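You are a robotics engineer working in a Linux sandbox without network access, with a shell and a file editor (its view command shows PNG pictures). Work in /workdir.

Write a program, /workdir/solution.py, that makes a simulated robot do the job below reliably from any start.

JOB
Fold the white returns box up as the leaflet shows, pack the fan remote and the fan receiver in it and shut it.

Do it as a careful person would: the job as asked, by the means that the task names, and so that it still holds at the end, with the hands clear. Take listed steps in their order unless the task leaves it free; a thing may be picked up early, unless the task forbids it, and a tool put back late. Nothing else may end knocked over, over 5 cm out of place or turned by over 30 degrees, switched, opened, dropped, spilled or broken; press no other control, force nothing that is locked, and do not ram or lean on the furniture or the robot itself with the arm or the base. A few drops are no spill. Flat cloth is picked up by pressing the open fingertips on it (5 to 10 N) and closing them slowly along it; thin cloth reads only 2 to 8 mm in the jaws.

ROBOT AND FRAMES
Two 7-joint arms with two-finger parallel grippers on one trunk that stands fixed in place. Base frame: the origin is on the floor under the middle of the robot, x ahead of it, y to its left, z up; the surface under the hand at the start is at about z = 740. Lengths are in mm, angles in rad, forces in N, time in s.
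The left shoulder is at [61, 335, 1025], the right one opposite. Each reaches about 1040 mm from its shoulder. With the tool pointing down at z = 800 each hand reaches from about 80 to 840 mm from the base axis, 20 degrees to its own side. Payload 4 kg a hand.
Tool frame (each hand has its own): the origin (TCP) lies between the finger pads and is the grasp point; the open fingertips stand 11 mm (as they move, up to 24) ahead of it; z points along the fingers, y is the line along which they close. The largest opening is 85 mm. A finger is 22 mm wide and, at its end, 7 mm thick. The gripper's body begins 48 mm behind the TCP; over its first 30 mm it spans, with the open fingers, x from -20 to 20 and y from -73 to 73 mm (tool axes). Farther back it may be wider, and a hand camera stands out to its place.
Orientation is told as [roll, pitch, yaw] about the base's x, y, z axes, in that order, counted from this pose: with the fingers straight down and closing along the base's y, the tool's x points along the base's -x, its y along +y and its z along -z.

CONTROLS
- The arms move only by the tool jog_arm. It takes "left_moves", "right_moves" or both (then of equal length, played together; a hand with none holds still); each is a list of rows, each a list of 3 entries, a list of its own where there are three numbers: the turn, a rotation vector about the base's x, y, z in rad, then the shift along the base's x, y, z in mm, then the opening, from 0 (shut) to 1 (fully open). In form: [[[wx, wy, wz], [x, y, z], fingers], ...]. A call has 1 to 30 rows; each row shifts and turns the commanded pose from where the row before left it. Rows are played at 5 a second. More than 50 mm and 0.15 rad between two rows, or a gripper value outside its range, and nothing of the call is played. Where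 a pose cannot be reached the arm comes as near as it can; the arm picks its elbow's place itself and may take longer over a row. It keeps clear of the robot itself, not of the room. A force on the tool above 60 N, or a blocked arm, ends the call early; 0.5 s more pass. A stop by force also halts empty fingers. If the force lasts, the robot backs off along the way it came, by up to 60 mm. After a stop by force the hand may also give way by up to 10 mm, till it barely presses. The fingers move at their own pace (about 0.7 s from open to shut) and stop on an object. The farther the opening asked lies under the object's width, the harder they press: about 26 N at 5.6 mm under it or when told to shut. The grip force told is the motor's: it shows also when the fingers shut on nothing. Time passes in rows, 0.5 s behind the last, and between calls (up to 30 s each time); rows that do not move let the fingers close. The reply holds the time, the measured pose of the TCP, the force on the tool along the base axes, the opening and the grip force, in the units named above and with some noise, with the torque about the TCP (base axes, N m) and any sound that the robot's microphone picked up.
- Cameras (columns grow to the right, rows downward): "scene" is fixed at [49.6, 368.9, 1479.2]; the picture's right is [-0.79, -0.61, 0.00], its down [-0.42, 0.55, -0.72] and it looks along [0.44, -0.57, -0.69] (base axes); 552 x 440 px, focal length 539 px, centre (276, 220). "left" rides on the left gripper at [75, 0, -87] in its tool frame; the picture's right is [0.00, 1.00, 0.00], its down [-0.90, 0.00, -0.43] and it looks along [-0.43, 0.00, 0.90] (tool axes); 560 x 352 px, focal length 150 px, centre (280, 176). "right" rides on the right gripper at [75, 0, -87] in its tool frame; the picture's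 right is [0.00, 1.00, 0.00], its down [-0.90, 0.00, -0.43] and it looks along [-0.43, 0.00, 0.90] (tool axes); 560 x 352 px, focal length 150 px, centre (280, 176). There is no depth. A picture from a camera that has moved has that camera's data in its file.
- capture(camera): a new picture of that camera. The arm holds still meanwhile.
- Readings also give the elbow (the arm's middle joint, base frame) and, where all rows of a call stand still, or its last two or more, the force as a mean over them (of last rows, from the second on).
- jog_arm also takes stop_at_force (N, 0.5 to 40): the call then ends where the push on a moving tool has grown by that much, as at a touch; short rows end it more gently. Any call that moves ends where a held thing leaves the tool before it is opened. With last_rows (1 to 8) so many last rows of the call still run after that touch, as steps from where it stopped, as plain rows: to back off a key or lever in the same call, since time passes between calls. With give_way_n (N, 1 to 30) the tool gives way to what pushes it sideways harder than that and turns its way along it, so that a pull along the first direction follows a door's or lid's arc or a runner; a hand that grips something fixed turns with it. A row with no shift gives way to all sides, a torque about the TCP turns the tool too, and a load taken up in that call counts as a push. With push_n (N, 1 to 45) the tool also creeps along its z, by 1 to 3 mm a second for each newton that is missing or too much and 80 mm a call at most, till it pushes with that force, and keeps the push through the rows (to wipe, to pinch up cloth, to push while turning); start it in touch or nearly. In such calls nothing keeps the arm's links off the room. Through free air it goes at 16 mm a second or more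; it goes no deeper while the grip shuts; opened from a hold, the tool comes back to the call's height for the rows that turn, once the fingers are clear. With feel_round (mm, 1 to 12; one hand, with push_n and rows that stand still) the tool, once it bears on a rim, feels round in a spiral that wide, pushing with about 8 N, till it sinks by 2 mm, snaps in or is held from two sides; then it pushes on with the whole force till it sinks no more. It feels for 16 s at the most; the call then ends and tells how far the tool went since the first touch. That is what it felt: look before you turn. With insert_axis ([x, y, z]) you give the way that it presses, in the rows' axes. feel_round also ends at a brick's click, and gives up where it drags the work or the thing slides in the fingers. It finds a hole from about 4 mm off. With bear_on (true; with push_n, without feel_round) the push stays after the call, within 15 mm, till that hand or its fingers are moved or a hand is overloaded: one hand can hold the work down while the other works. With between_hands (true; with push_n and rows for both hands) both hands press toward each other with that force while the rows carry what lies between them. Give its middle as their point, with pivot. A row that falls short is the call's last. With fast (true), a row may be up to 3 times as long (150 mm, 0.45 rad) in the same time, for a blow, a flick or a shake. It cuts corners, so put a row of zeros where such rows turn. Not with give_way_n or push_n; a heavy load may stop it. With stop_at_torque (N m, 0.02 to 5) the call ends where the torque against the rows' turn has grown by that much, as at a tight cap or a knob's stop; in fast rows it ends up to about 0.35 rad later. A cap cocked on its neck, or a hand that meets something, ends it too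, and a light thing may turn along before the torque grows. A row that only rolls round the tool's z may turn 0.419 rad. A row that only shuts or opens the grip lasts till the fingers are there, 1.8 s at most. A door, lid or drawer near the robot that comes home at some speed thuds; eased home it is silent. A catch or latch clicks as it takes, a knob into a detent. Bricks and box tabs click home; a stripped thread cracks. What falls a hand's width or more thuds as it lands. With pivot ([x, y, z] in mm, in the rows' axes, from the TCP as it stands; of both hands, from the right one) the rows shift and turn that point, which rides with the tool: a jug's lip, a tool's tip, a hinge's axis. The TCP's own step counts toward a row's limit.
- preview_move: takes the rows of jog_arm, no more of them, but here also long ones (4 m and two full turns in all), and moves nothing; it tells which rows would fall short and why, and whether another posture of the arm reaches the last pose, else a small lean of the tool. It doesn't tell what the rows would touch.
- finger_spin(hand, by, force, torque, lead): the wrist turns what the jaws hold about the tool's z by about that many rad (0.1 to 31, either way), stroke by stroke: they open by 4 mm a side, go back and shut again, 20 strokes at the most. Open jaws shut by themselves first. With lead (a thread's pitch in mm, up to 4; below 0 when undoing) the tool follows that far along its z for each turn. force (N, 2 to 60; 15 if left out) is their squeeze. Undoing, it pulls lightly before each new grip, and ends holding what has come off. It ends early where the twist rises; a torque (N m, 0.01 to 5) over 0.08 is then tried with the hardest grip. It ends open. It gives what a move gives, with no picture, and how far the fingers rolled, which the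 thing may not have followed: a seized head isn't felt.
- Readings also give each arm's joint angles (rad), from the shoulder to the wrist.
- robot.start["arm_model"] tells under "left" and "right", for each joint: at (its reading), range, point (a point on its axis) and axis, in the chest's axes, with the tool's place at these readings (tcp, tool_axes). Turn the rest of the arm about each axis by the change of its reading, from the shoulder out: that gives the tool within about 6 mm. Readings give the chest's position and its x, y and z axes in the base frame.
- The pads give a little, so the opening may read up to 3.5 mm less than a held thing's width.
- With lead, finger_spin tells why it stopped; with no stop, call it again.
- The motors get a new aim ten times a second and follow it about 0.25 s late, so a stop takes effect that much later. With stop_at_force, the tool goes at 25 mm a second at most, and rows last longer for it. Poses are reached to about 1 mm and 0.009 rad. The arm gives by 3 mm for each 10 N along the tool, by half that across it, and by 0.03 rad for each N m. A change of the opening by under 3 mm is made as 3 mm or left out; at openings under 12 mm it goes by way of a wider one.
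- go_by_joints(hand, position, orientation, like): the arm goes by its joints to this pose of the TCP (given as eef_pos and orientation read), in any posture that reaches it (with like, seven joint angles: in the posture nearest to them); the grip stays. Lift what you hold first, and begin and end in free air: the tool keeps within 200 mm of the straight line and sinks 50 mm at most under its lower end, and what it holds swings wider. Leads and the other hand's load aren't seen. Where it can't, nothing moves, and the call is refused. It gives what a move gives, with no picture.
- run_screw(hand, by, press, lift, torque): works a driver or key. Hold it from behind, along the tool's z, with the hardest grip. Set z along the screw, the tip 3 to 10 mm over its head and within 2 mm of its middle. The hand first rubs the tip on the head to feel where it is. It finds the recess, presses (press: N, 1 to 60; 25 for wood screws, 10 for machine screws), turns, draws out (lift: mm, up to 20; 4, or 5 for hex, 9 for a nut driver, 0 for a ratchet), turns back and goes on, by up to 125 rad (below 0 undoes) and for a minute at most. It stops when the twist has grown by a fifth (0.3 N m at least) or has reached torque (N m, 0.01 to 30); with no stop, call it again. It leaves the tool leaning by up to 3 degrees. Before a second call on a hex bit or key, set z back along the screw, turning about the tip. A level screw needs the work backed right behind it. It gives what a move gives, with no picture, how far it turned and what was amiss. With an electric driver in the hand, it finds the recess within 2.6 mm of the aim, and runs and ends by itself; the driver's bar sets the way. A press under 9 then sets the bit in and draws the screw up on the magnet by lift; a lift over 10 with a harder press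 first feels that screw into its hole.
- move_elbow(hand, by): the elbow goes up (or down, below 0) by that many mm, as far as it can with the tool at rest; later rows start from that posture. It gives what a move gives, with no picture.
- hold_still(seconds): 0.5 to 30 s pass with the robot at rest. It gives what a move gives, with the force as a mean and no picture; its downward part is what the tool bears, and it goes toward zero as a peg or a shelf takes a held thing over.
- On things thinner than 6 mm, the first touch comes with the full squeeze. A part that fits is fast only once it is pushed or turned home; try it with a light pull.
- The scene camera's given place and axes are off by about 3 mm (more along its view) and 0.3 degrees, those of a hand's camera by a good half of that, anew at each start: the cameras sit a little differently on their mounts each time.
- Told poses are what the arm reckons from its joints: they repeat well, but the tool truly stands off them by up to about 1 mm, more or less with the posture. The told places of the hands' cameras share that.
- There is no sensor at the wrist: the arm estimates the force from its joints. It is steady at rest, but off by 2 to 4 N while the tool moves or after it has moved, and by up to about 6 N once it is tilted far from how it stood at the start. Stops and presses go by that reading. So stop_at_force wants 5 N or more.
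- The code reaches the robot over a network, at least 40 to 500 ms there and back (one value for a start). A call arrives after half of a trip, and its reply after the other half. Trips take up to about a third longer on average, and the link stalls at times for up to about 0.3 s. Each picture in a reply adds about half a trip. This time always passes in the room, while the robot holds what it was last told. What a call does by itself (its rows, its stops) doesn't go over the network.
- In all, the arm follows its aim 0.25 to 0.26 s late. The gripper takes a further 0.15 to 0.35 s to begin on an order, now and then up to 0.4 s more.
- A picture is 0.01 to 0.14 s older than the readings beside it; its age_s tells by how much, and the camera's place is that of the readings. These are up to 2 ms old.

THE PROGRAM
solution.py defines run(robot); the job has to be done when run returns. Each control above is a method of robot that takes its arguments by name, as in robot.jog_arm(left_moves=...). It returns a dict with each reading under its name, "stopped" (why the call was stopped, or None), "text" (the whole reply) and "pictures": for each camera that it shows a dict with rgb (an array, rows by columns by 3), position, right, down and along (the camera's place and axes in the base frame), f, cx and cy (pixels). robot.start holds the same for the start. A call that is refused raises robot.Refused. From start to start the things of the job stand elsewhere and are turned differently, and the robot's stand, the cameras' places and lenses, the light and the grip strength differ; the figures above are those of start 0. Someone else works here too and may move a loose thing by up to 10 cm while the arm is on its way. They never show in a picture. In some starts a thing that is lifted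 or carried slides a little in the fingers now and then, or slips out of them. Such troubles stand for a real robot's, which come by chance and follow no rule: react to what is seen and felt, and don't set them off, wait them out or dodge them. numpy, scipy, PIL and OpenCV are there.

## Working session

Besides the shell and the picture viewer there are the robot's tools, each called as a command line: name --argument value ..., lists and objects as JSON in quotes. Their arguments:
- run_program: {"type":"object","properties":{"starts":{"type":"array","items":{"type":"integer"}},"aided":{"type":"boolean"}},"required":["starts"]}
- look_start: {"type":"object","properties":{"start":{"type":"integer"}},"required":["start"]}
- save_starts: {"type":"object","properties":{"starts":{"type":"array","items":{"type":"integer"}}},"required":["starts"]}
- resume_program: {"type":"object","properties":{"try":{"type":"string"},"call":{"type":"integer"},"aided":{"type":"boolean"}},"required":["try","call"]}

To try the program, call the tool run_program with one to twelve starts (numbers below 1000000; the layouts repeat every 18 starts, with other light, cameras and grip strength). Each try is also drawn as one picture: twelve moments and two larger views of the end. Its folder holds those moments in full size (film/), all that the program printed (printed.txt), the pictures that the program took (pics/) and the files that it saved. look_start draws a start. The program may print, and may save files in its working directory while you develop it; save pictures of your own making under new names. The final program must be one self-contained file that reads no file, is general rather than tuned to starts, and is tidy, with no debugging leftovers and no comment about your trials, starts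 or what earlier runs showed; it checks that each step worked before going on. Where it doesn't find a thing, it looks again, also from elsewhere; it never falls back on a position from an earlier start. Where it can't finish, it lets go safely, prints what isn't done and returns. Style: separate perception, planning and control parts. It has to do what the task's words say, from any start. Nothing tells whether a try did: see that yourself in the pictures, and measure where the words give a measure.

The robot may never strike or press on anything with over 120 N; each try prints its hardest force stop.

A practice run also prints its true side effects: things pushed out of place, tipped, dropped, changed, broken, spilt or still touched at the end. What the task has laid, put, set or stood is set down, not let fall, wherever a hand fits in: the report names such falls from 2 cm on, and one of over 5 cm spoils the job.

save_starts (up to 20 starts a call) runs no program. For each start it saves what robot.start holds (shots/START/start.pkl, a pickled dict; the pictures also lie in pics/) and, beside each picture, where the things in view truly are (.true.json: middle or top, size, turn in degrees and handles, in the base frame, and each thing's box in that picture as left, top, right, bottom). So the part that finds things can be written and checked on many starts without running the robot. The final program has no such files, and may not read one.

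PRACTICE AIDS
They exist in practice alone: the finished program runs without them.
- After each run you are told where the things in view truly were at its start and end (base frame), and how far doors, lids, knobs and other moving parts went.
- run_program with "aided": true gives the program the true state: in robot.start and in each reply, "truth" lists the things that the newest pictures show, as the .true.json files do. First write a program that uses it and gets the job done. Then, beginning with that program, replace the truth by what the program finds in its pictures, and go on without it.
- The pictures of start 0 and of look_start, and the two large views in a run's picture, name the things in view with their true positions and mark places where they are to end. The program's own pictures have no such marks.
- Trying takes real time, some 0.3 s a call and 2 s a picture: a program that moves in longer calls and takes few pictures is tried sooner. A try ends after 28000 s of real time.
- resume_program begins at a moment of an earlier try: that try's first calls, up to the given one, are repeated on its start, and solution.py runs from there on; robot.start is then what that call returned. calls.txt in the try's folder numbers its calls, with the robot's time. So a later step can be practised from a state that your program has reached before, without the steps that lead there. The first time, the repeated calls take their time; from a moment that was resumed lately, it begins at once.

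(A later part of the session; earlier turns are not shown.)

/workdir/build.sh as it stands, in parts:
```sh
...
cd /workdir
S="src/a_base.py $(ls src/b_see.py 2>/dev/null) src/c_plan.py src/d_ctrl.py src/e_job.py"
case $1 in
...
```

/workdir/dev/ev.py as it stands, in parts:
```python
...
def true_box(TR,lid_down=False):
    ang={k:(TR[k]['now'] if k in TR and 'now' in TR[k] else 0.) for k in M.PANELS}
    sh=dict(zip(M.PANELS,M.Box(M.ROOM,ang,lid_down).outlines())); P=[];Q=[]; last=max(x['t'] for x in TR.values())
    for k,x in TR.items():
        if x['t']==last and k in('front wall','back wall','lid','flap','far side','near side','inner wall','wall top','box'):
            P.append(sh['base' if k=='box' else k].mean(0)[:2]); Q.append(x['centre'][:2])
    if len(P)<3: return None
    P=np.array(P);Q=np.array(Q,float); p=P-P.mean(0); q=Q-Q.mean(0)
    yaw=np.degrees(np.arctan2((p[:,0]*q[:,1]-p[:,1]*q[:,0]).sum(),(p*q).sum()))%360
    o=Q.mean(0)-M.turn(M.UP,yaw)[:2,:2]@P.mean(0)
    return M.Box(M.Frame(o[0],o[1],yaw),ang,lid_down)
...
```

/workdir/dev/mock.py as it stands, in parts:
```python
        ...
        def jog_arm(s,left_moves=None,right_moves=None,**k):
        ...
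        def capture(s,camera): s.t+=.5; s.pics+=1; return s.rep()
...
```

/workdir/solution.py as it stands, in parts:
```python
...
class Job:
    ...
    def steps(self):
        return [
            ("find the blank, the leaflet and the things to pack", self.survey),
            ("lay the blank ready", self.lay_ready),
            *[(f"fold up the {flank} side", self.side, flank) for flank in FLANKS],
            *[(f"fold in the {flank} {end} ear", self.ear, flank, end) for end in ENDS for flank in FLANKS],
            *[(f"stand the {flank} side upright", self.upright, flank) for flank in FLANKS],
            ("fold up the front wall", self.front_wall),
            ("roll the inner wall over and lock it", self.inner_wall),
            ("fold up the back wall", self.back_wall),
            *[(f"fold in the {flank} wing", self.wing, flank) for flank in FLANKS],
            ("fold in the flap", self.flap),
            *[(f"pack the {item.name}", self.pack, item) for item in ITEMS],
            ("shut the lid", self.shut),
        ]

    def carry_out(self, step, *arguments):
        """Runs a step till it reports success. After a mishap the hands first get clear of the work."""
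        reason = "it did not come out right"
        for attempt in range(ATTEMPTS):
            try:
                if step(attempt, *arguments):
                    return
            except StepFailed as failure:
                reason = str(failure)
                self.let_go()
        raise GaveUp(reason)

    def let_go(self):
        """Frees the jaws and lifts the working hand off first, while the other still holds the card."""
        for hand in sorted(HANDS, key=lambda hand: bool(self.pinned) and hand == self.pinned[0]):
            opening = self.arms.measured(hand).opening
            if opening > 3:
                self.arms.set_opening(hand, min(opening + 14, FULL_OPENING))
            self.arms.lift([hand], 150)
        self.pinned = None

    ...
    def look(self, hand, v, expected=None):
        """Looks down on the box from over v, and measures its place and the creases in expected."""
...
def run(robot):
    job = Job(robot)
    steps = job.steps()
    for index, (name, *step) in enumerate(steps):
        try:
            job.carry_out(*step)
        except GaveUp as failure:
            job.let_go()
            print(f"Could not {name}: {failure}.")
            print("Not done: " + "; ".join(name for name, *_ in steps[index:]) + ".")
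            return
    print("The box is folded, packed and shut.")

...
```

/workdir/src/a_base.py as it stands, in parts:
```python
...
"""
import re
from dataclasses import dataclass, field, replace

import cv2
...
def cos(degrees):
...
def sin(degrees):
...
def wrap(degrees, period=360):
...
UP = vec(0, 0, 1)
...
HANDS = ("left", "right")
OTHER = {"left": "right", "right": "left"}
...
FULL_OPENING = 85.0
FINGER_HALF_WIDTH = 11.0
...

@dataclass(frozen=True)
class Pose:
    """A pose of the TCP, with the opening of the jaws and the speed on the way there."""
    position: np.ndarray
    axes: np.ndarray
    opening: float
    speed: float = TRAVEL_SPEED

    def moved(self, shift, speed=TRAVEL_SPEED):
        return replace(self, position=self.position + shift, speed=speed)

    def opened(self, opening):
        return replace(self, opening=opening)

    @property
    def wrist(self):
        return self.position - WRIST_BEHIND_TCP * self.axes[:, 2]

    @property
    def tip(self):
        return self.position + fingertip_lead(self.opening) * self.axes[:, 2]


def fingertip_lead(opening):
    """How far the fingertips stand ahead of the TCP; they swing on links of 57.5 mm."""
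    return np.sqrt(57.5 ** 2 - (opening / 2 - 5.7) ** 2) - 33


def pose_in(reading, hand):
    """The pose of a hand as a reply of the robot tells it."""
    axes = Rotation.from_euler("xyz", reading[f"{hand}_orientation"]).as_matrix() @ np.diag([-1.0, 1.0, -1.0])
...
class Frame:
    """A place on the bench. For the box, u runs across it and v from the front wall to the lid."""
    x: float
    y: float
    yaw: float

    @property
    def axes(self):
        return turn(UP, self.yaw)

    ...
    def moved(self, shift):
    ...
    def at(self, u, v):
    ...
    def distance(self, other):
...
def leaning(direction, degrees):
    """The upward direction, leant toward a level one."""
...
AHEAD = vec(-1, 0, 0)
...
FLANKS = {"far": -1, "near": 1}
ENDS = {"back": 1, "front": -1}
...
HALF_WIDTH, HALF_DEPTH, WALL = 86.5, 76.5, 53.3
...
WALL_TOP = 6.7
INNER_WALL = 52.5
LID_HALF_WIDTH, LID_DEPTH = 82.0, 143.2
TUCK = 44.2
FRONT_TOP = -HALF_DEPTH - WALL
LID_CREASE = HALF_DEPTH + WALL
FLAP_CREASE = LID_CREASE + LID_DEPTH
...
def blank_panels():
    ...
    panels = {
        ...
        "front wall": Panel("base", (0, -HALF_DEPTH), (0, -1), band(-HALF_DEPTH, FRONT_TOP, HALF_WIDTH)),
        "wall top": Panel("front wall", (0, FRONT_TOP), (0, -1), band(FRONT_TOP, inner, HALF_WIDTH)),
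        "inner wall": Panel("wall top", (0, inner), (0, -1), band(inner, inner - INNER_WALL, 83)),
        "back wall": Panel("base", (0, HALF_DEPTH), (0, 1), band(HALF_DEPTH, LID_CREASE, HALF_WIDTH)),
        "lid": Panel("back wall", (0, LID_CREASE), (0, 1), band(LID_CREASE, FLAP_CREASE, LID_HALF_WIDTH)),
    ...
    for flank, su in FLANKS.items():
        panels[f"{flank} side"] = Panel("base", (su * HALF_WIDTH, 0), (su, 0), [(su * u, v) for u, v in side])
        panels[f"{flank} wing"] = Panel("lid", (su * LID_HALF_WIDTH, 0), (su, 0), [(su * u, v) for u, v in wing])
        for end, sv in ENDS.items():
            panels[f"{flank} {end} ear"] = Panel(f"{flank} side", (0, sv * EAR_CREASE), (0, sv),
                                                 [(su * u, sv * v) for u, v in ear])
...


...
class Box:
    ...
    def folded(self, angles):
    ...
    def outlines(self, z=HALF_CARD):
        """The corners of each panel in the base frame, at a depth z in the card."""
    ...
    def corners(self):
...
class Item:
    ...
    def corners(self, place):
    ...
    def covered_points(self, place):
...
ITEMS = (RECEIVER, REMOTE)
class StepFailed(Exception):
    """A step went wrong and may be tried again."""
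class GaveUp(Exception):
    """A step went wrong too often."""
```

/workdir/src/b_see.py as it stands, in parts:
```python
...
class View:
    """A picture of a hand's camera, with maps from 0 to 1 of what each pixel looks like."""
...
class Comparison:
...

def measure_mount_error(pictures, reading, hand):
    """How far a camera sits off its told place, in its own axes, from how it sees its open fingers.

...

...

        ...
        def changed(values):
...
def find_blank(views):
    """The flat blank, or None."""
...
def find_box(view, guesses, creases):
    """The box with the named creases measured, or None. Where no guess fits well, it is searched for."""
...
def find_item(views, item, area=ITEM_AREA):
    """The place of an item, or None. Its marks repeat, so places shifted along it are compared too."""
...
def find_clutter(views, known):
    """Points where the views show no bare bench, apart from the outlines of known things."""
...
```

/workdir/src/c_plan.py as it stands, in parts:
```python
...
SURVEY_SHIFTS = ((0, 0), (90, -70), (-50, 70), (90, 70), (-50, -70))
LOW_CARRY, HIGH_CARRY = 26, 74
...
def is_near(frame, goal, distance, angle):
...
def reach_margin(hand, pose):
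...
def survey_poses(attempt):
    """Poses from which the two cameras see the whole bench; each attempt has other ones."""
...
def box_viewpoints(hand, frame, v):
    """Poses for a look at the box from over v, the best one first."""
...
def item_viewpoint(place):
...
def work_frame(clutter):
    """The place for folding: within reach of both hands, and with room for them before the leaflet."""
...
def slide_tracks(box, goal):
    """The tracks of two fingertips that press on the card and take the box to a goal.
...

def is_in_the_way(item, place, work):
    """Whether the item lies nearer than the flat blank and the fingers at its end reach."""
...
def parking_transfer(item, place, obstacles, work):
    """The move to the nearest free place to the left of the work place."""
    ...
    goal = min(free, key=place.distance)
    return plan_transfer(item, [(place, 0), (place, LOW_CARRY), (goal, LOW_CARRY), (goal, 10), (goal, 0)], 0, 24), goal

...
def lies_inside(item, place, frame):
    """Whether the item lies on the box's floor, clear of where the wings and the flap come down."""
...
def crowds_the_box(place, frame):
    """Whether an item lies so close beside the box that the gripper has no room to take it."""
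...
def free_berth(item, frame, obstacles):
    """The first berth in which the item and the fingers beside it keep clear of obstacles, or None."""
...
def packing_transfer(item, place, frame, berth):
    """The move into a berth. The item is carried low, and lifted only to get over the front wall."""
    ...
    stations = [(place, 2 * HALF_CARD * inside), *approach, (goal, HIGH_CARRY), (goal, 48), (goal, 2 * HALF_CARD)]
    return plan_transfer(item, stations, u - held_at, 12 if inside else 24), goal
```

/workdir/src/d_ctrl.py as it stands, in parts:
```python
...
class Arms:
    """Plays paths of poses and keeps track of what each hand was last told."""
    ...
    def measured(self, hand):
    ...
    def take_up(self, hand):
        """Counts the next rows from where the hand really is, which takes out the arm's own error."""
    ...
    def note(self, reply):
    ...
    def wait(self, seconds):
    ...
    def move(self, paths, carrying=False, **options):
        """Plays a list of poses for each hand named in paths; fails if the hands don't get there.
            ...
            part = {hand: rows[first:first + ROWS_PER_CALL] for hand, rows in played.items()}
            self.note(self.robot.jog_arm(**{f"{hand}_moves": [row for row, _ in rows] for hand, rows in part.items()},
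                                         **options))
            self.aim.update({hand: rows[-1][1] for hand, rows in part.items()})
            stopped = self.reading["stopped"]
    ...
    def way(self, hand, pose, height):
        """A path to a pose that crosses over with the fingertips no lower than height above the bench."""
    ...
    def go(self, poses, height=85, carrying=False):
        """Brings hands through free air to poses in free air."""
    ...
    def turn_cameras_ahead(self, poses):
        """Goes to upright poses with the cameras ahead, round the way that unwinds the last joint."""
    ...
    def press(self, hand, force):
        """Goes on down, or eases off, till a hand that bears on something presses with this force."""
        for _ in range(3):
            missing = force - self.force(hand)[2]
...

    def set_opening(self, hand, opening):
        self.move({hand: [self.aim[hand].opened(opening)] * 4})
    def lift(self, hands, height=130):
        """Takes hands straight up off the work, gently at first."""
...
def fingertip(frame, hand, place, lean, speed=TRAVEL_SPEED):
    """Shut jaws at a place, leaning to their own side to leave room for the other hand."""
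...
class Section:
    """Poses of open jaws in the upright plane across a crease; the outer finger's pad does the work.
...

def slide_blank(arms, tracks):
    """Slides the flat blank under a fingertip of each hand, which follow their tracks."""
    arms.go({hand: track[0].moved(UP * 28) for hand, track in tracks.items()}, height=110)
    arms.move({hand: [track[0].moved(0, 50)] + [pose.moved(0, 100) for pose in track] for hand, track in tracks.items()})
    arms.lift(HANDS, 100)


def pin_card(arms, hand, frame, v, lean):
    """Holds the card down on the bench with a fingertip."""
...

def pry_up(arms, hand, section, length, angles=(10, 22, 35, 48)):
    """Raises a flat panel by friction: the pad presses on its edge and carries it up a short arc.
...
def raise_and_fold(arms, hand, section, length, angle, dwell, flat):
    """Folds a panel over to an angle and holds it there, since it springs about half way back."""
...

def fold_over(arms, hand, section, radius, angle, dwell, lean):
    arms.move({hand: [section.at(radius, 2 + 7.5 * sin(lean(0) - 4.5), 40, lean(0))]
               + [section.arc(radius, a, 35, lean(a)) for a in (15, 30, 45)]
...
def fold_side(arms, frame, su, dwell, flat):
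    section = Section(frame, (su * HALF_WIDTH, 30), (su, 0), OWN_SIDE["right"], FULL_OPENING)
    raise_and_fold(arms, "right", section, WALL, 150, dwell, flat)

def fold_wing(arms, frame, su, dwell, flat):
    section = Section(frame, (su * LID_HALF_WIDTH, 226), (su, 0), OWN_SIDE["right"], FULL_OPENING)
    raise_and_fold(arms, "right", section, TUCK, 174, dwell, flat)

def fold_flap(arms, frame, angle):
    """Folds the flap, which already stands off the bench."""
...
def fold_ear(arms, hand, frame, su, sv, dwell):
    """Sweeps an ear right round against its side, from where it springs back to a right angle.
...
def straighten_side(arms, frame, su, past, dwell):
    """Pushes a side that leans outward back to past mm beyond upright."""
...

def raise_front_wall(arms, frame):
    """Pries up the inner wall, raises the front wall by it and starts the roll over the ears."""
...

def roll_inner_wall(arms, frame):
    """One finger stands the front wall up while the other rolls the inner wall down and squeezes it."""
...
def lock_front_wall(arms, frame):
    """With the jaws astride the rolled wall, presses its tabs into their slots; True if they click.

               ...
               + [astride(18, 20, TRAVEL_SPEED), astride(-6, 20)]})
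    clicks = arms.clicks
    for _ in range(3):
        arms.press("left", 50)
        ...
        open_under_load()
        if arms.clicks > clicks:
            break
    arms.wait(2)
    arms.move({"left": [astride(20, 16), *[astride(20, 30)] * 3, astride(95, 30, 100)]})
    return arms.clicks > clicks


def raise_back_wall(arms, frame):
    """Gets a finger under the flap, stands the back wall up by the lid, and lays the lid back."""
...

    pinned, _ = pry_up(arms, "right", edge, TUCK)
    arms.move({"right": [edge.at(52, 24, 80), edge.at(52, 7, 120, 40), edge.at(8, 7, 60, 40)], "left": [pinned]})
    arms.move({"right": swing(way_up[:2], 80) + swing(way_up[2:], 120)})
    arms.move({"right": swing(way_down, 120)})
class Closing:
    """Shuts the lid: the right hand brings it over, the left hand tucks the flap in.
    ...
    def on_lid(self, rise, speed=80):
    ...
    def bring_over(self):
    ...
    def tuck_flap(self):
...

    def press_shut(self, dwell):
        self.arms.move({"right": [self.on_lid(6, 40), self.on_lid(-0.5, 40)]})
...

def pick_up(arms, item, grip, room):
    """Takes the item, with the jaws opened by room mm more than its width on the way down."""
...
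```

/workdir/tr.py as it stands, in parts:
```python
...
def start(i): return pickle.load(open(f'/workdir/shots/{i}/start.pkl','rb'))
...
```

```bash
cd /workdir; python3 - <<'EOF'
p='src/c_plan.py'; s=open(p).read()
a=s.index('@dataclass(frozen=True)\nclass Transfer'); b=s.index('def is_in_the_way')
s=s[:a]+'''@dataclass(frozen=True)
class Transfer:
    """A move of an item to a goal, as poses: over its middle, taking it, on the way, and setting it down."""
    item: Item
    goal: Frame
    hover: Pose
    grip: Pose
    way: list
    release: Pose


def plan_transfer(item, stations, along, cramped=False):
    """The move through stations, each a place and a height, with the item held along mm from its middle."""
    def holding(place, height, lean, along):
        facing_ahead = replace(place, yaw=wrap(place.yaw, 180))
        return facing_ahead.pose((along, 0, height + 6 + FINGER_HALF_WIDTH * sin(abs(lean))),
                                 leaning((1, 0, 0), lean), (1, 0, 0), item.width - 8)

    def margin(lean):
        return min(reach_margin("left", holding(*station, lean, along)) for station in stations)

    leans = (0, -8, 8, -15, 15)
    lean = next((lean for lean in leans if margin(lean) > 0), max(leans, key=margin))
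    rise, room = (60, 12) if cramped else (22, 24)
    hover = holding(stations[0][0], rise, lean, 0).opened(item.width + room)
    grip, *way, release = (holding(*station, lean, along) for station in stations)
    return Transfer(item, stations[-1][0], hover, grip, way, release)


'''+s[b:]
s=s.replace("(goal, 10), (goal, 0)], 0, 24), goal","(goal, 14), (goal, 0)], 0)")
s=s.replace("return plan_transfer(item, stations, u - held_at, 12 if inside else 24), goal","return plan_transfer(item, stations, u - held_at, cramped=inside)")
open(p,'w').write(s)

p='src/d_ctrl.py'; s=open(p).read()
s=s.replace('''            self.note(self.robot.jog_arm(**{f"{hand}_moves": [row for row, _ in rows] for hand, rows in part.items()},
                                         **options))
''','''            moves = {f"{hand}_moves": [row for row, _ in rows] for hand, rows in part.items()}
            try:
                self.note(self.robot.jog_arm(**moves, **options))
            except self.robot.Refused as refusal:
                raise StepFailed(f"the robot refused a move ({refusal})") from refusal
''')
s=s.replace('''    def set_opening(self, hand, opening):''','''    def lower(self, hand, pose):
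        """Goes gently down to a pose; returns by how much a touch kept the hand above it."""
        self.take_up(hand)
        with suppress(StepFailed):
            self.move({hand: [pose.moved(0, 25)]}, carrying=True, stop_at_force=10)
        return (self.measured(hand).position - pose.position)[2]

    def set_opening(self, hand, opening):''')
s=s.replace('''def slide_blank(arms, tracks):
    """Slides the flat blank under a fingertip of each hand, which follow their tracks."""
    arms.go({hand: track[0].moved(UP * 28) for hand, track in tracks.items()}, height=110)
    arms.move({hand: [track[0].moved(0, 50)] + [pose.moved(0, 100) for pose in track] for hand, track in tracks.items()})
    arms.lift(HANDS, 100)
''','''def slide_card(arms, tracks):
    """Slides the card under a fingertip of each hand, which follow their tracks."""
    arms.go({hand: track[0].moved(UP * 30) for hand, track in tracks.items()}, height=150)
    arms.move({hand: [track[0].moved(0, 50)] + [pose.moved(0, 100) for pose in track] for hand, track in tracks.items()})
    arms.lift(HANDS, 150)
''')
a=s.index('def pry_up('); b=s.index('def fold_over(')
s=s[:a]+'''def pry_up(arms, hand, section, length):
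    """Starts a flat panel's fold, so that a finger fits under it; the finger ends just outside its edge.

    The pad presses on the edge and carries it up by friction, while the other hand, which pins the
    card, leans against the push. Returns the section, moved by as much as the card has given way.
    """
    holder = OTHER[hand]
    pinned, before = arms.aim[holder], arms.measured(holder).position
    braced = pinned.moved(section.frame.axes @ section.outward * 4.5)
    radius = length - 12.5
    arms.go({hand: section.at(length + 8, 10)}, height=80)
    arms.move({hand: [section.at(length + 7, -1, 40), section.at(radius, -1, 30)]
               + [section.at(radius * cos(a), radius * sin(a), 16) for a in (10, 22, 35, 48)],
               holder: [pinned, braced]})
    arms.move({hand: [section.at(length + 7, 23, 60)], holder: [pinned]})
    return section.moved(1.15 * (arms.measured(holder).position - before))


def reach_under(arms, hand, section, length, flat):
    """Brings the finger down just outside a panel, which is pried up first if it lies flat."""
    if flat:
        section = pry_up(arms, hand, section, length)
    else:
        arms.go({hand: section.at(length + 8, 10)}, height=80)
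    arms.move({hand: [section.at(length + 6, 2, 70)]})
    return section


'''+s[b:]
s=s.replace('''def fold_over(arms, hand, section, radius, angle, dwell, lean):
''','''def fold_over(arms, hand, section, radius, angle, dwell, lean=lambda angle: 4.5):
    """Folds a panel over to an angle and holds it there, since it springs about half way back."""
''')
s=s.replace('''    raise_and_fold(arms, "right", section, WALL, 150, dwell, flat)''','''    fold_over(arms, "right", reach_under(arms, "right", section, WALL, flat), WALL - 11, 150, dwell)''')
s=s.replace('''    raise_and_fold(arms, "right", section, TUCK, 174, dwell, flat)''','''    fold_over(arms, "right", reach_under(arms, "right", section, TUCK, flat), TUCK - 11, 174, dwell)''')
a=s.index('def raise_front_wall('); b=s.index('def roll_inner_wall(')
s=s[:a]+'''def raise_front_wall(arms, frame, flat):
    """Gets under the inner wall, raises the front wall by it and starts the roll over the ears."""
    edge = Section(frame, (0, FRONT_TOP - WALL_TOP / 2), (0, -1), AHEAD, 50)
    edge = reach_under(arms, "left", edge, INNER_WALL + WALL_TOP / 2, flat)
    wall = Section(edge.frame, (0, -HALF_DEPTH), (0, -1), AHEAD, 50)

    def over_top(angle, speed):
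        return wall.at(-3.5 - 35 * sin(angle), 56 + 35 * cos(angle), speed, 25)

    arms.move({"left": [edge.at(43 * cos(a), 43 * sin(a), 30) for a in (3, 12, 22, 35, 48, 60)]})
    arms.move({"left": [wall.at(87 * cos(a), 87 * sin(a), 60, lean) for a, lean in ((38, 12), (52, 20), (68, 25), (85, 25))]})
    arms.move({"left": [over_top(a, 60) for a in (20, 45, 70, 95, 120)]})
    arms.move({"left": [over_top(a, 90) for a in (90, 60, 30)] + [wall.at(54, 105, 120, 25), wall.at(100, 105, lean=25)]})


'''+s[b:]
s=s.replace('''    pinned, _ = pry_up(arms, "right", edge, TUCK)
    arms.move({"right": [edge.at(52, 24, 80), edge.at(52, 7, 120, 40), edge.at(8, 7, 60, 40)], "left": [pinned]})
''','''    pry_up(arms, "right", edge, TUCK)
    arms.move({"right": [edge.at(52, 7, 120, 40), edge.at(8, 7, 60, 40)]})
''')
s=s.replace('''    """With the jaws astride the rolled wall, presses its tabs into their slots; True if they click.''','''    """With the jaws astride the rolled wall, presses its tabs into their slots till both have clicked.''')
s=s.replace('''    clicks = arms.clicks
    for _ in range(3):''','''    for _ in range(3):''').replace("if arms.clicks > clicks:\n            break","if arms.clicks >= TABS:\n            break").replace("    return arms.clicks > clicks\n","")
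s=s.replace('''    def press_shut(self, dwell):''','''    def reach_lid(self):
        self.arms.go({"right": self.on_lid(self.TUCK_RISE)}, height=130)
        self.arms.move({"right": [self.on_lid(13, 40)]})

    def press_shut(self, dwell):''')
a=s.index('def pick_up(')
s=s[:a]+'''def is_held(arms, item):
    return abs(arms.measured("left").opening - item.width) < 4


def pick_up(arms, transfer):
    """Goes down from the hover and takes the item."""
    wide = transfer.grip.opened(transfer.hover.opening)
    arms.move({"left": [wide.moved(UP * (transfer.hover.position - wide.position))]})
    if arms.lower("left", wide) > 4:
        raise StepFailed(f"the fingers do not get down beside the {transfer.item.name}")
    arms.set_opening("left", transfer.grip.opening)
    if not is_held(arms, transfer.item):
        raise StepFailed(f"the {transfer.item.name} is not in the jaws")


def carry(arms, transfer):
    """Carries the held item over and sets it down. If that fails, it goes back to where it lay."""
    item = transfer.item
    try:
        arms.move({"left": [transfer.way[0].moved(0, 70), *transfer.way[1:]]}, carrying=True)
        if arms.lower("left", transfer.release) > 8 or not is_held(arms, item):
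            raise StepFailed(f"the {item.name} did not get down to its place")
    except StepFailed:
        arms.wait(1)
        if is_held(arms, item):
            arms.go({"left": transfer.grip.moved(UP * 30)}, HIGH_CARRY + 10, carrying=True)
            arms.lower("left", transfer.grip)
        raise
    arms.set_opening("left", item.width + 6)
    arms.lift(["left"], 90)


'''
open(p,'w').write(s)
p='src/a_base.py'; s=open(p).read()
s=s.replace("import re\n","import re\nfrom contextlib import suppress\n").replace("TUCK = 44.2\n","TUCK = 44.2\nTABS = 2\n")
open(p,'w').write(s)
EOF
cat > src/e_job.py <<'EOF'
# ======================================================================================
# The job
# ======================================================================================

ATTEMPTS = 6
LOCKED = {"front wall": 90, "wall top": 86, "inner wall": 94, "far side": 89, "near side": 89}


class Scene:
    """What is known of the bench. The methods move a camera to where it can see, and look."""

    def __init__(self, arms):
        self.arms = arms
        self.mount_errors = {}
        self.box = self.clutter = None
        self.places = {}
        self.outcomes = []

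    def picture(self, hand):
        return self.arms.robot.capture(camera=hand)["pictures"][hand]

    def view(self, hand):
        return View(self.picture(hand), self.arms.reading, self.mount_errors[hand])

    def survey(self, attempt):
        """Calibrates the cameras, then finds the blank, the items and whatever else is on the bench."""
        self.arms.turn_cameras_ahead(survey_poses(attempt))
        for hand in HANDS:
            pictures = self.arms.robot.start["pictures"][hand], self.picture(hand)
            self.mount_errors[hand] = measure_mount_error(pictures, self.arms.reading, hand)
            if self.mount_errors[hand] is None:
                raise StepFailed(f"the {hand} camera does not see its fingers")
        views = [self.view(hand) for hand in HANDS]
        self.box = self.box or find_blank(views)
        self.places = {item: self.places.get(item) or find_item(views, item) for item in ITEMS}
        if not (self.box and all(self.places.values())):
            raise StepFailed("not everything is to be seen")
        self.clutter = find_clutter(views, self.box.outlines() + [item.corners(at) for item, at in self.places.items()])

    def expect(self, *outcomes):
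        """Names the angles that creases may have at the next look, the likeliest outcome first."""
        self.outcomes = outcomes

    def look_at_box(self, hand, v):
        """Measures the box's place, and the creases whose angles are expected to have changed."""
        guesses = [self.box.folded(outcome) for outcome in (*self.outcomes, {})]
        creases = list(self.outcomes[0]) if self.outcomes else []
        for pose in box_viewpoints(hand, self.box.frame, v):
            self.arms.go({hand: pose})
            box = find_box(self.view(hand), guesses, creases)
            if box:
                self.box, self.outcomes = box, []
                return
        raise StepFailed("the box is not to be seen")

    def look_at_item(self, item):
        """Measures an item's place from close by. If it is not there, looks for it from elsewhere."""
        for attempt in range(len(SURVEY_SHIFTS)):
            expected = self.places[item]
            self.arms.go({"left": item_viewpoint(expected)}, height=110)
            if not self.spot(item):
                self.arms.go({"left": survey_poses(attempt)["left"]})
                self.spot(item)
            elif self.places[item].distance(expected) < 60:
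                return
        raise StepFailed(f"the {item.name} is not to be seen")

    def spot(self, item):
        """Whether the left camera sees the item from where it is."""
        place = find_item([self.view("left")], item)
        self.places[item] = place or self.places[item]
        return place is not None

    def points_of_others(self, item):
        return np.vstack([other.covered_points(place) for other, place in self.places.items() if other != item])


class Job:
    """The steps of the job. Each one looks, acts, and looks again; it returns whether it has worked."""

    def __init__(self, robot):
        self.arms = Arms(robot)
        self.scene = Scene(self.arms)
        self.work = self.pinned = None

    @property
    def frame(self):
        return self.scene.box.frame

    @property
    def angles(self):
        return self.scene.box.angles

    def steps(self):
        return [
            ("find the blank, the leaflet and the things to pack", self.survey),
            ("clear the work place", self.clear_work_place),
            ("lay the blank ready", self.lay_ready),
            *[(f"fold up the {flank} side", self.side, flank) for flank in FLANKS],
            *[(f"fold in the {flank} {end} ear", self.ear, flank, end) for end in ENDS for flank in FLANKS],
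            *[(f"stand the {flank} side upright", self.upright, flank) for flank in FLANKS],
            ("fold up the front wall", self.front_wall),
            ("roll the inner wall over and lock it", self.inner_wall),
            ("fold up the back wall", self.back_wall),
            *[(f"fold in the {flank} wing", self.wing, flank) for flank in FLANKS],
            ("fold in the flap", self.flap),
            *[(f"pack the {item.name}", self.pack, item) for item in ITEMS],
            ("shut the lid", self.shut),
        ]

    def carry_out(self, step, *arguments):
        """Runs a step till it has worked. After a mishap the hands first get clear of the work."""
        reason = "it did not come out right"
        for attempt in range(ATTEMPTS):
            try:
                if step(attempt, *arguments):
                    return
            except StepFailed as failure:
                reason = str(failure)
                self.let_go()
        raise GaveUp(reason)

    def let_go(self):
        """Frees the jaws and lifts the working hand off first, while the other still holds the card."""
        for hand in sorted(HANDS, key=lambda hand: bool(self.pinned) and hand == self.pinned[0]):
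            opening = self.arms.measured(hand).opening
            with suppress(StepFailed):
                if 3 < opening < FULL_OPENING - 3:
                    self.arms.set_opening(hand, min(opening + 10, FULL_OPENING))
            with suppress(StepFailed):
                self.arms.lift([hand], 150)
        self.note_pin(None)

    def note_pin(self, pinned):
        self.pinned = pinned
        if self.scene.box:
            self.scene.box = replace(self.scene.box, lid_down=bool(pinned) and pinned[1] > HALF_DEPTH)

    def unpin(self):
        if self.pinned:
            self.arms.lift([self.pinned[0]], 130 if self.scene.box.lid_down else 100)
            self.note_pin(None)

    def pin(self, hand, v, lean, look_from):
        """Has one hand hold the card down at v, while the other one looks from over look_from."""
        if self.pinned == (hand, v):
            return
        self.unpin()
        self.scene.look_at_box(OTHER[hand], look_from)
        if not is_near(self.frame, self.work, 35, 10):
            self.slide_to_work_place()
            raise StepFailed("the box does not stay at the work place")
        before = self.frame
        pin_card(self.arms, hand, before, v, lean)
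        self.note_pin((hand, v))
        self.scene.look_at_box(OTHER[hand], look_from)
        if not is_near(self.frame, before, 12, 5):
            raise StepFailed("the box moved before it was held")

    # ---------------------------------------------------------------- getting ready

    def survey(self, attempt):
        self.scene.survey(attempt)
        self.work = work_frame(self.scene.clutter)
        return True

    def clear_work_place(self, attempt):
        places = self.scene.places

        def in_the_way():
            return [item for item in ITEMS if is_in_the_way(item, places[item], self.work)]

        for item in sorted(in_the_way(), key=lambda item: -places[item].y):
            self.scene.look_at_item(item)
            obstacles = np.vstack([self.scene.clutter, self.scene.points_of_others(item)])
            self.move_item(parking_transfer(item, places[item], obstacles, self.work))
            self.scene.look_at_item(item)
        return not in_the_way()

    def move_item(self, transfer):
        item, seen_at = transfer.item, self.scene.places[transfer.item]
        self.arms.go({"left": transfer.hover}, height=80)
        if not self.scene.spot(item) or self.scene.places[item].distance(seen_at) > 8:
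            raise StepFailed(f"the {item.name} does not stay where it was seen")
        pick_up(self.arms, transfer)
        self.scene.places[item] = transfer.goal
        carry(self.arms, transfer)

    def lay_ready(self, attempt):
        self.scene.look_at_box("right", 100)
        self.slide_to_work_place()
        return is_near(self.frame, self.work, 12, 3.5)

    def slide_to_work_place(self):
        slide_card(self.arms, slide_tracks(self.scene.box, self.work))
        self.scene.box = replace(self.scene.box, frame=self.work)
        self.arms.go({"left": fingertip(self.work, "left", (0, -150, 130), 15)})
        self.scene.look_at_box("right", 110)

    # ---------------------------------------------------------------- folding

    def side(self, attempt, flank):
        name = f"{flank} side"
        self.pin("left", -45, 25, 110)
        self.scene.expect({name: 83})
        fold_side(self.arms, self.frame, FLANKS[flank], 8 + 4 * attempt, flat=self.angles[name] < 15)
        self.scene.look_at_box("right", 110)
        return self.angles[name] > 72

    def ear(self, attempt, flank, end):
        name, sv = f"{flank} {end} ear", ENDS[end]
        hand = "right" if end == "back" else "left"
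        self.pin(OTHER[hand], -45 * sv, 25, 110 * sv)
        self.scene.expect({name: 89, f"{flank} side": 68})
        fold_ear(self.arms, hand, self.frame, FLANKS[flank], sv, 3 * attempt)
        self.scene.look_at_box(hand, 110 * sv)
        return self.angles[name] > 78

    def upright(self, attempt, flank):
        name = f"{flank} side"
        self.pin("right", 45, 25, -110)
        self.scene.expect({name: 83})
        straighten_side(self.arms, self.frame, FLANKS[flank], 4 + 3 * attempt, 2 * attempt)
        self.scene.look_at_box("left", -110)
        return self.angles[name] > 78

    def front_wall(self, attempt):
        self.pin("right", 45, 25, -110)
        self.scene.expect({"front wall": 45, "inner wall": 54}, {"front wall": 0, "inner wall": 26})
        raise_front_wall(self.arms, self.frame, flat=self.angles["front wall"] + self.angles["inner wall"] < 12)
        self.scene.look_at_box("left", -110)
        return self.angles["front wall"] > 25

    def inner_wall(self, attempt):
        self.pin("right", 45, 25, -110)
        self.scene.expect(LOCKED, {"front wall": 51, "wall top": 39, "inner wall": 72})
        roll_inner_wall(self.arms, self.frame)
        lock_front_wall(self.arms, self.frame)
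        self.scene.look_at_box("left", -110)
        stands = self.angles["front wall"] > 80
        if stands:
            self.scene.box = self.scene.box.folded(LOCKED)
        return stands and (self.arms.clicks >= TABS or attempt > 0)

    def back_wall(self, attempt):
        self.pin("left", 10, 15, 200)
        self.scene.expect({"back wall": 22, "flap": 16})
        raise_back_wall(self.arms, self.frame)
        self.scene.look_at_box("right", 260)
        return self.angles["back wall"] > 12

    def wing(self, attempt, flank):
        name = f"{flank} wing"
        self.pin("left", 155, 28, 270)
        self.scene.expect({name: 90})
        fold_wing(self.arms, self.frame, FLANKS[flank], 1 + 4 * attempt, flat=self.angles[name] < 15)
        self.scene.look_at_box("right", 270)
        return self.angles[name] > 85

    def flap(self, attempt):
        self.pin("left", 155, 28, 270)
        self.scene.expect({"flap": 53})
        fold_flap(self.arms, self.frame, 112 + 10 * attempt)
        self.scene.look_at_box("right", 270)
        return self.angles["flap"] > 42

    # ---------------------------------------------------------------- packing and shutting

    def pack(self, attempt, item):
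        if self.pinned or attempt:
            self.unpin()
            self.arms.go({"right": fingertip(self.frame, "right", (0, 340, 170), 15)})
            self.scene.expect({"back wall": 25})
            self.scene.look_at_box("left", 0)
        self.scene.look_at_item(item)
        if self.is_packed(item):
            return True
        if crowds_the_box(self.scene.places[item], self.frame):
            self.work = self.frame.at(0, 50)
            self.slide_to_work_place()
            return False
        berth = free_berth(item, self.frame, self.scene.points_of_others(item))
        if not berth:
            raise GaveUp("there is no room for it in the box")
        self.move_item(packing_transfer(item, self.scene.places[item], self.frame, berth))
        self.scene.look_at_box("left", 0)
        self.scene.look_at_item(item)
        return self.is_packed(item)

    def is_packed(self, item):
        """Whether the item lies well in the box and leaves room for those that come after it."""
        place, later = self.scene.places[item], ITEMS[ITEMS.index(item) + 1:]
        return lies_inside(item, place, self.frame) and all(free_berth(other, self.frame, item.covered_points(place))
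                                                            for other in later)

    def shut(self, attempt):
        if self.scene.outcomes:
            self.scene.look_at_box("left", -140)
        closing = Closing(self.arms, self.frame)
        self.scene.expect(*({"back wall": wall, "lid": lid, "flap": flap}
                            for wall, lid, flap in ((88, 92, 88), (87, 78, 92), (75, 70, 55), (45, 45, 55))))
        if self.scene.box.lid_rise < 20:
            closing.reach_lid()
        else:
            closing.bring_over()
            closing.tuck_flap()
        closing.press_shut(8 + 4 * attempt)
        closing.let_go()
        self.arms.wait(3)
        self.scene.look_at_box("left", -140)
        return self.scene.box.lid_rise < 6 and self.angles["flap"] > 60


def run(robot):
    job = Job(robot)
    steps = job.steps()
    for index, (name, *step) in enumerate(steps):
        try:
            job.carry_out(*step)
        except GaveUp as failure:
            job.let_go()
            print(f"Could not {name}: {failure}.")
            print("Not done: " + "; ".join(name for name, *_ in steps[index:]) + ".")
            return
    print("The box is folded, packed and shut.")
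EOF
```

```text
(no output)
```

```bash
cd /workdir; ls; ls dev src; wc -l src/*.py dev/*.py; cat build.sh; cat src/a_base.py
```

```text
__pycache__
build.sh
dev
geo.py
geo2.py
mont.py
pics
runs
shots
solution.py
src
src_041
start0
top.py
tr.py
v
dev:
aid.py
dmp.py
e1.py
e10.py
e11.py
e12.py
e13.py
e14.py
e15.py
e16.py
e17.py
e18.py
e19.py
e2.py
e20.py
e21.py
e3.py
e4.py
e5.py
e6.py
e7.py
e8.py
e9.py
ev.py
kin.py
lib0.py
mock.py
sk.py
v1.py
v10.py
v11.py
v12.py
v2.py
v3.py
v4.py
v5.py
v6.py
v7.py
v8.py
v9.py
x1.py

src:
a_base.py
b_see.py
c_plan.py
d_ctrl.py
e_job.py
   285 src/a_base.py
   326 src/b_see.py
   191 src/c_plan.py
   450 src/d_ctrl.py
   325 src/e_job.py
    85 dev/aid.py
    13 dev/dmp.py
    17 dev/e1.py
    11 dev/e10.py
    10 dev/e11.py
    15 dev/e12.py
    12 dev/e13.py
    13 dev/e14.py
    10 dev/e15.py
     7 dev/e16.py
     3 dev/e17.py
     8 dev/e18.py
     7 dev/e19.py
    21 dev/e2.py
     3 dev/e20.py
     5 dev/e21.py
    14 dev/e3.py
    24 dev/e4.py
    21 dev/e5.py
    12 dev/e6.py
    13 dev/e7.py
    23 dev/e8.py
     8 dev/e9.py
    35 dev/ev.py
    16 dev/kin.py
   113 dev/lib0.py
    54 dev/mock.py
   198 dev/sk.py
     8 dev/v1.py
    26 dev/v10.py
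     7 dev/v11.py
    13 dev/v12.py
     7 dev/v2.py
    24 dev/v3.py
    29 dev/v4.py
    16 dev/v5.py
    29 dev/v6.py
    24 dev/v7.py
     6 dev/v8.py
     7 dev/v9.py
    21 dev/x1.py
  2565 total
#!/bin/bash
# build.sh aided|dev|final
cd /workdir
S="src/a_base.py $(ls src/b_see.py 2>/dev/null) src/c_plan.py src/d_ctrl.py src/e_job.py"
case $1 in
 aided) cat $S <(echo; echo VISION=False) dev/aid.py $2 > solution.py;;
 dev) cat $S <(echo; echo VISION=True) dev/aid.py $2 > solution.py;;
 final) cat $S > solution.py;;
esac
python3 -m py_compile solution.py && wc -l solution.py
"""Folds up the white returns box, packs the fan remote and the fan receiver, and shuts the box.

The file has five parts: geometry, perception, planning, control, and the job that joins them.
Lengths are in mm, angles in degrees, forces in N, speeds in mm/s.
"""
import re
from contextlib import suppress
from dataclasses import dataclass, field, replace

import cv2
import numpy as np
from scipy.spatial.transform import Rotation


# ======================================================================================
# Geometry: the robot, the box and the things to pack
# ======================================================================================

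def vec(*values):
    return np.array(values, float)


def unit(vector):
    return np.asarray(vector, float) / np.linalg.norm(vector)


def cos(degrees):
    return np.cos(np.radians(degrees))


def sin(degrees):
    return np.sin(np.radians(degrees))


def turn(axis, degrees):
    """The matrix of a turn about a unit axis."""
    return cv2.Rodrigues(np.radians(degrees) * np.asarray(axis, float))[0]


def wrap(degrees, period=360):
    return (degrees + period / 2) % period - period / 2


def cuboid(xs, ys, zs):
    return np.array([(x, y, z) for x in xs for y in ys for z in zs], float)


UP = vec(0, 0, 1)
BENCH = 740.0
HANDS = ("left", "right")
OTHER = {"left": "right", "right": "left"}
SHOULDER = {"left": vec(60, 335, 1025), "right": vec(60, -335, 1025)}
WRIST_BEHIND_TCP = 310.0
FULL_OPENING = 85.0
FINGER_HALF_WIDTH = 11.0
TRAVEL_SPEED = 200.0


@dataclass(frozen=True)
class Pose:
    """A pose of the TCP, with the opening of the jaws and the speed on the way there."""
    position: np.ndarray
    axes: np.ndarray
    opening: float
    speed: float = TRAVEL_SPEED

    def moved(self, shift, speed=TRAVEL_SPEED):
        return replace(self, position=self.position + shift, speed=speed)

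    def opened(self, opening):
        return replace(self, opening=opening)

    @property
    def wrist(self):
        return self.position - WRIST_BEHIND_TCP * self.axes[:, 2]

    @property
    def tip(self):
        return self.position + fingertip_lead(self.opening) * self.axes[:, 2]


def fingertip_lead(opening):
    """How far the fingertips stand ahead of the TCP; they swing on links of 57.5 mm."""
    return np.sqrt(57.5 ** 2 - (opening / 2 - 5.7) ** 2) - 33


def pose_in(reading, hand):
    """The pose of a hand as a reply of the robot tells it."""
    axes = Rotation.from_euler("xyz", reading[f"{hand}_orientation"]).as_matrix() @ np.diag([-1.0, 1.0, -1.0])
    return Pose(vec(*reading[f"{hand}_eef_pos"]), axes, min(reading[f"{hand}_width"], FULL_OPENING))


@dataclass(frozen=True)
class Frame:
    """A place on the bench. For the box, u runs across it and v from the front wall to the lid."""
    x: float
    y: float
    yaw: float

    @property
    def axes(self):
        return turn(UP, self.yaw)

    def point(self, local):
        return vec(self.x, self.y, BENCH) + np.asarray(local, float) @ self.axes.T

    def local(self, point):
        return (np.asarray(point, float) - vec(self.x, self.y, BENCH)) @ self.axes

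    def moved(self, shift):
        return Frame(self.x + shift[0], self.y + shift[1], self.yaw)

    def at(self, u, v):
        return self.moved(self.axes @ (u, v, 0))

    def distance(self, other):
        return np.hypot(self.x - other.x, self.y - other.y)

    def pose(self, place, back, camera, opening=0.0, contact=(0, 0), speed=TRAVEL_SPEED):
        """The pose that brings a point of the fingertips to a place in this frame.

        back points from the fingers to the wrist, camera to the side that carries the camera,
        and contact is the point's offset from the middle of the fingertips along tool x and y.
        """
        z = -unit(back)
        x = unit(np.asarray(camera, float) - z * (z @ camera))
        axes = self.axes @ np.column_stack([x, np.cross(z, x), z])
        return Pose(self.point(place) - axes @ vec(*contact, fingertip_lead(opening)), axes, opening, speed)


def leaning(direction, degrees):
    """The upward direction, leant toward a level one."""
    return np.asarray(direction, float) * sin(degrees) + UP * cos(degrees)


ROOM = Frame(0, 0, 0)

# The box is worked on with its lid to the robot's right, so u points at the robot.
AHEAD = vec(-1, 0, 0)
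OWN_SIDE = {"left": vec(0, -1, 0), "right": vec(0, 1, 0)}
FLANKS = {"far": -1, "near": 1}
ENDS = {"back": 1, "front": -1}

HALF_CARD = 1.5
HALF_WIDTH, HALF_DEPTH, WALL = 86.5, 76.5, 53.3
EAR_CREASE = 73.2
WALL_TOP = 6.7
INNER_WALL = 52.5
LID_HALF_WIDTH, LID_DEPTH = 82.0, 143.2
TUCK = 44.2
TABS = 2
FRONT_TOP = -HALF_DEPTH - WALL
LID_CREASE = HALF_DEPTH + WALL
FLAP_CREASE = LID_CREASE + LID_DEPTH


@dataclass(frozen=True)
class Panel:
    """A panel of the flat blank; it folds up about the line through crease, square to outward."""
    parent: str
    crease: tuple
    outward: tuple
    outline: list

    def borders(self):
        """The start, the end and the outward normal of each stretch of the outline."""
        starts = np.array(self.outline, float)
        ends = np.roll(starts, -1, axis=0)
        normals = (ends - starts)[:, ::-1] * (1, -1) / np.linalg.norm(ends - starts, axis=1)[:, None]
        return starts, ends, normals * np.sign((starts[0] - starts.mean(0)) @ normals[0])


def band(start, end, half_width, end_half_width=None):
    end_half_width = end_half_width or half_width
    return [(-half_width, start), (half_width, start), (end_half_width, end), (-end_half_width, end)]


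def blank_panels():
    inner = FRONT_TOP - WALL_TOP
    panels = {
        "base": Panel("", (0, 0), (0, 1), band(-HALF_DEPTH, HALF_DEPTH, HALF_WIDTH)),
        "front wall": Panel("base", (0, -HALF_DEPTH), (0, -1), band(-HALF_DEPTH, FRONT_TOP, HALF_WIDTH)),
        "wall top": Panel("front wall", (0, FRONT_TOP), (0, -1), band(FRONT_TOP, inner, HALF_WIDTH)),
        "inner wall": Panel("wall top", (0, inner), (0, -1), band(inner, inner - INNER_WALL, 83)),
        "back wall": Panel("base", (0, HALF_DEPTH), (0, 1), band(HALF_DEPTH, LID_CREASE, HALF_WIDTH)),
        "lid": Panel("back wall", (0, LID_CREASE), (0, 1), band(LID_CREASE, FLAP_CREASE, LID_HALF_WIDTH)),
        "flap": Panel("lid", (0, FLAP_CREASE), (0, 1), band(FLAP_CREASE, FLAP_CREASE + TUCK, 76, 66)),
    }
    rim = HALF_WIDTH + WALL
    side = [(HALF_WIDTH, -EAR_CREASE), (rim, -EAR_CREASE), (rim, EAR_CREASE), (HALF_WIDTH, EAR_CREASE)]
    ear = [(88.3, EAR_CREASE), (138.5, EAR_CREASE), (138.5, 118), (130.5, 132), (88.3, 132)]
    wing = [(82, 133), (95, 140), (113, 160), (126, 181), (126, 245), (82, 264)]
    for flank, su in FLANKS.items():
        panels[f"{flank} side"] = Panel("base", (su * HALF_WIDTH, 0), (su, 0), [(su * u, v) for u, v in side])
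        panels[f"{flank} wing"] = Panel("lid", (su * LID_HALF_WIDTH, 0), (su, 0), [(su * u, v) for u, v in wing])
        for end, sv in ENDS.items():
            panels[f"{flank} {end} ear"] = Panel(f"{flank} side", (0, sv * EAR_CREASE), (0, sv),
                                                 [(su * u, sv * v) for u, v in ear])
    return panels


PANELS = blank_panels()


@dataclass(frozen=True)
class Box:
    """Where the box is and how far each crease is folded.

    While the lid is pressed on the bench (lid_down), the back wall's crease tips the tray instead.
    """
    frame: Frame
    angles: dict = field(default_factory=lambda: dict.fromkeys(PANELS, 0.0))
    lid_down: bool = False

    @property
    def lid_rise(self):
        """By how much the lid stands open."""
        return 180 - self.angles["back wall"] - self.angles["lid"]

    def folded(self, angles):
        return replace(self, angles={**self.angles, **angles})

    def placements(self):
        """For each panel, the turn and the shift that take it from the flat blank to the base frame."""
        def fold(outer, name, degrees):
            panel = PANELS[name]
            matrix = turn((panel.outward[1], -panel.outward[0], 0), degrees)
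            crease = vec(*panel.crease, HALF_CARD)
            return outer[0] @ matrix, outer[0] @ (crease - matrix @ crease) + outer[1]

        lying = self.frame.axes, self.frame.point((0, 0, 0))
        placed = {"": fold(lying, "back wall", -self.angles["back wall"] if self.lid_down else 0)}
        for name, panel in PANELS.items():
            placed[name] = fold(placed[panel.parent], name, self.angles[name])
        return {name: placed[name] for name in PANELS}

    def outlines(self, z=HALF_CARD):
        """The corners of each panel in the base frame, at a depth z in the card."""
        return [np.array([(u, v, z) for u, v in PANELS[name].outline]) @ matrix.T + shift
                for name, (matrix, shift) in self.placements().items()]

    def corners(self):
        return np.vstack(self.outlines())


@dataclass(frozen=True)
class Item:
    """A thing to pack. Its place is a frame whose first axis runs along its length.

    marks are the pale patches on its top: their middle along its length, half their length and half
    their width. berths are its places in the box: u, v, and the u at which the jaws fit in there.
    """
    name: str
    colour: str
    length: float
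    width: float
    height: float
    marks: tuple
    berths: tuple

    def corners(self, place):
        return place.point(cuboid(vec(-0.5, 0.5) * self.length, vec(-0.5, 0.5) * self.width, (0, self.height)))

    def mark_corners(self, place):
        return [place.point(cuboid((middle - along, middle + along), (-across, across), (self.height,)))
                for middle, along, across in self.marks]

    def covered_points(self, place):
        return place.point(cuboid(np.linspace(-0.5, 0.5, 13) * self.length, np.linspace(-0.5, 0.5, 5) * self.width, (0,)))


BUTTONS = tuple((middle, 6.7, 15) for middle in range(-42, 31, 18))
RECEIVER = Item("fan receiver", "blue", 94, 50, 18, marks=((0, 32.5, 20),), berths=((23, 40, 2),))
REMOTE = Item("fan remote", "black", 118, 45, 17, marks=(*BUTTONS, (49, 3, 10)), berths=((-10, -14, -44), (2, 42, 2)))
ITEMS = (RECEIVER, REMOTE)


class StepFailed(Exception):
    """A step went wrong and may be tried again."""


class GaveUp(Exception):
    """A step went wrong too often."""
```

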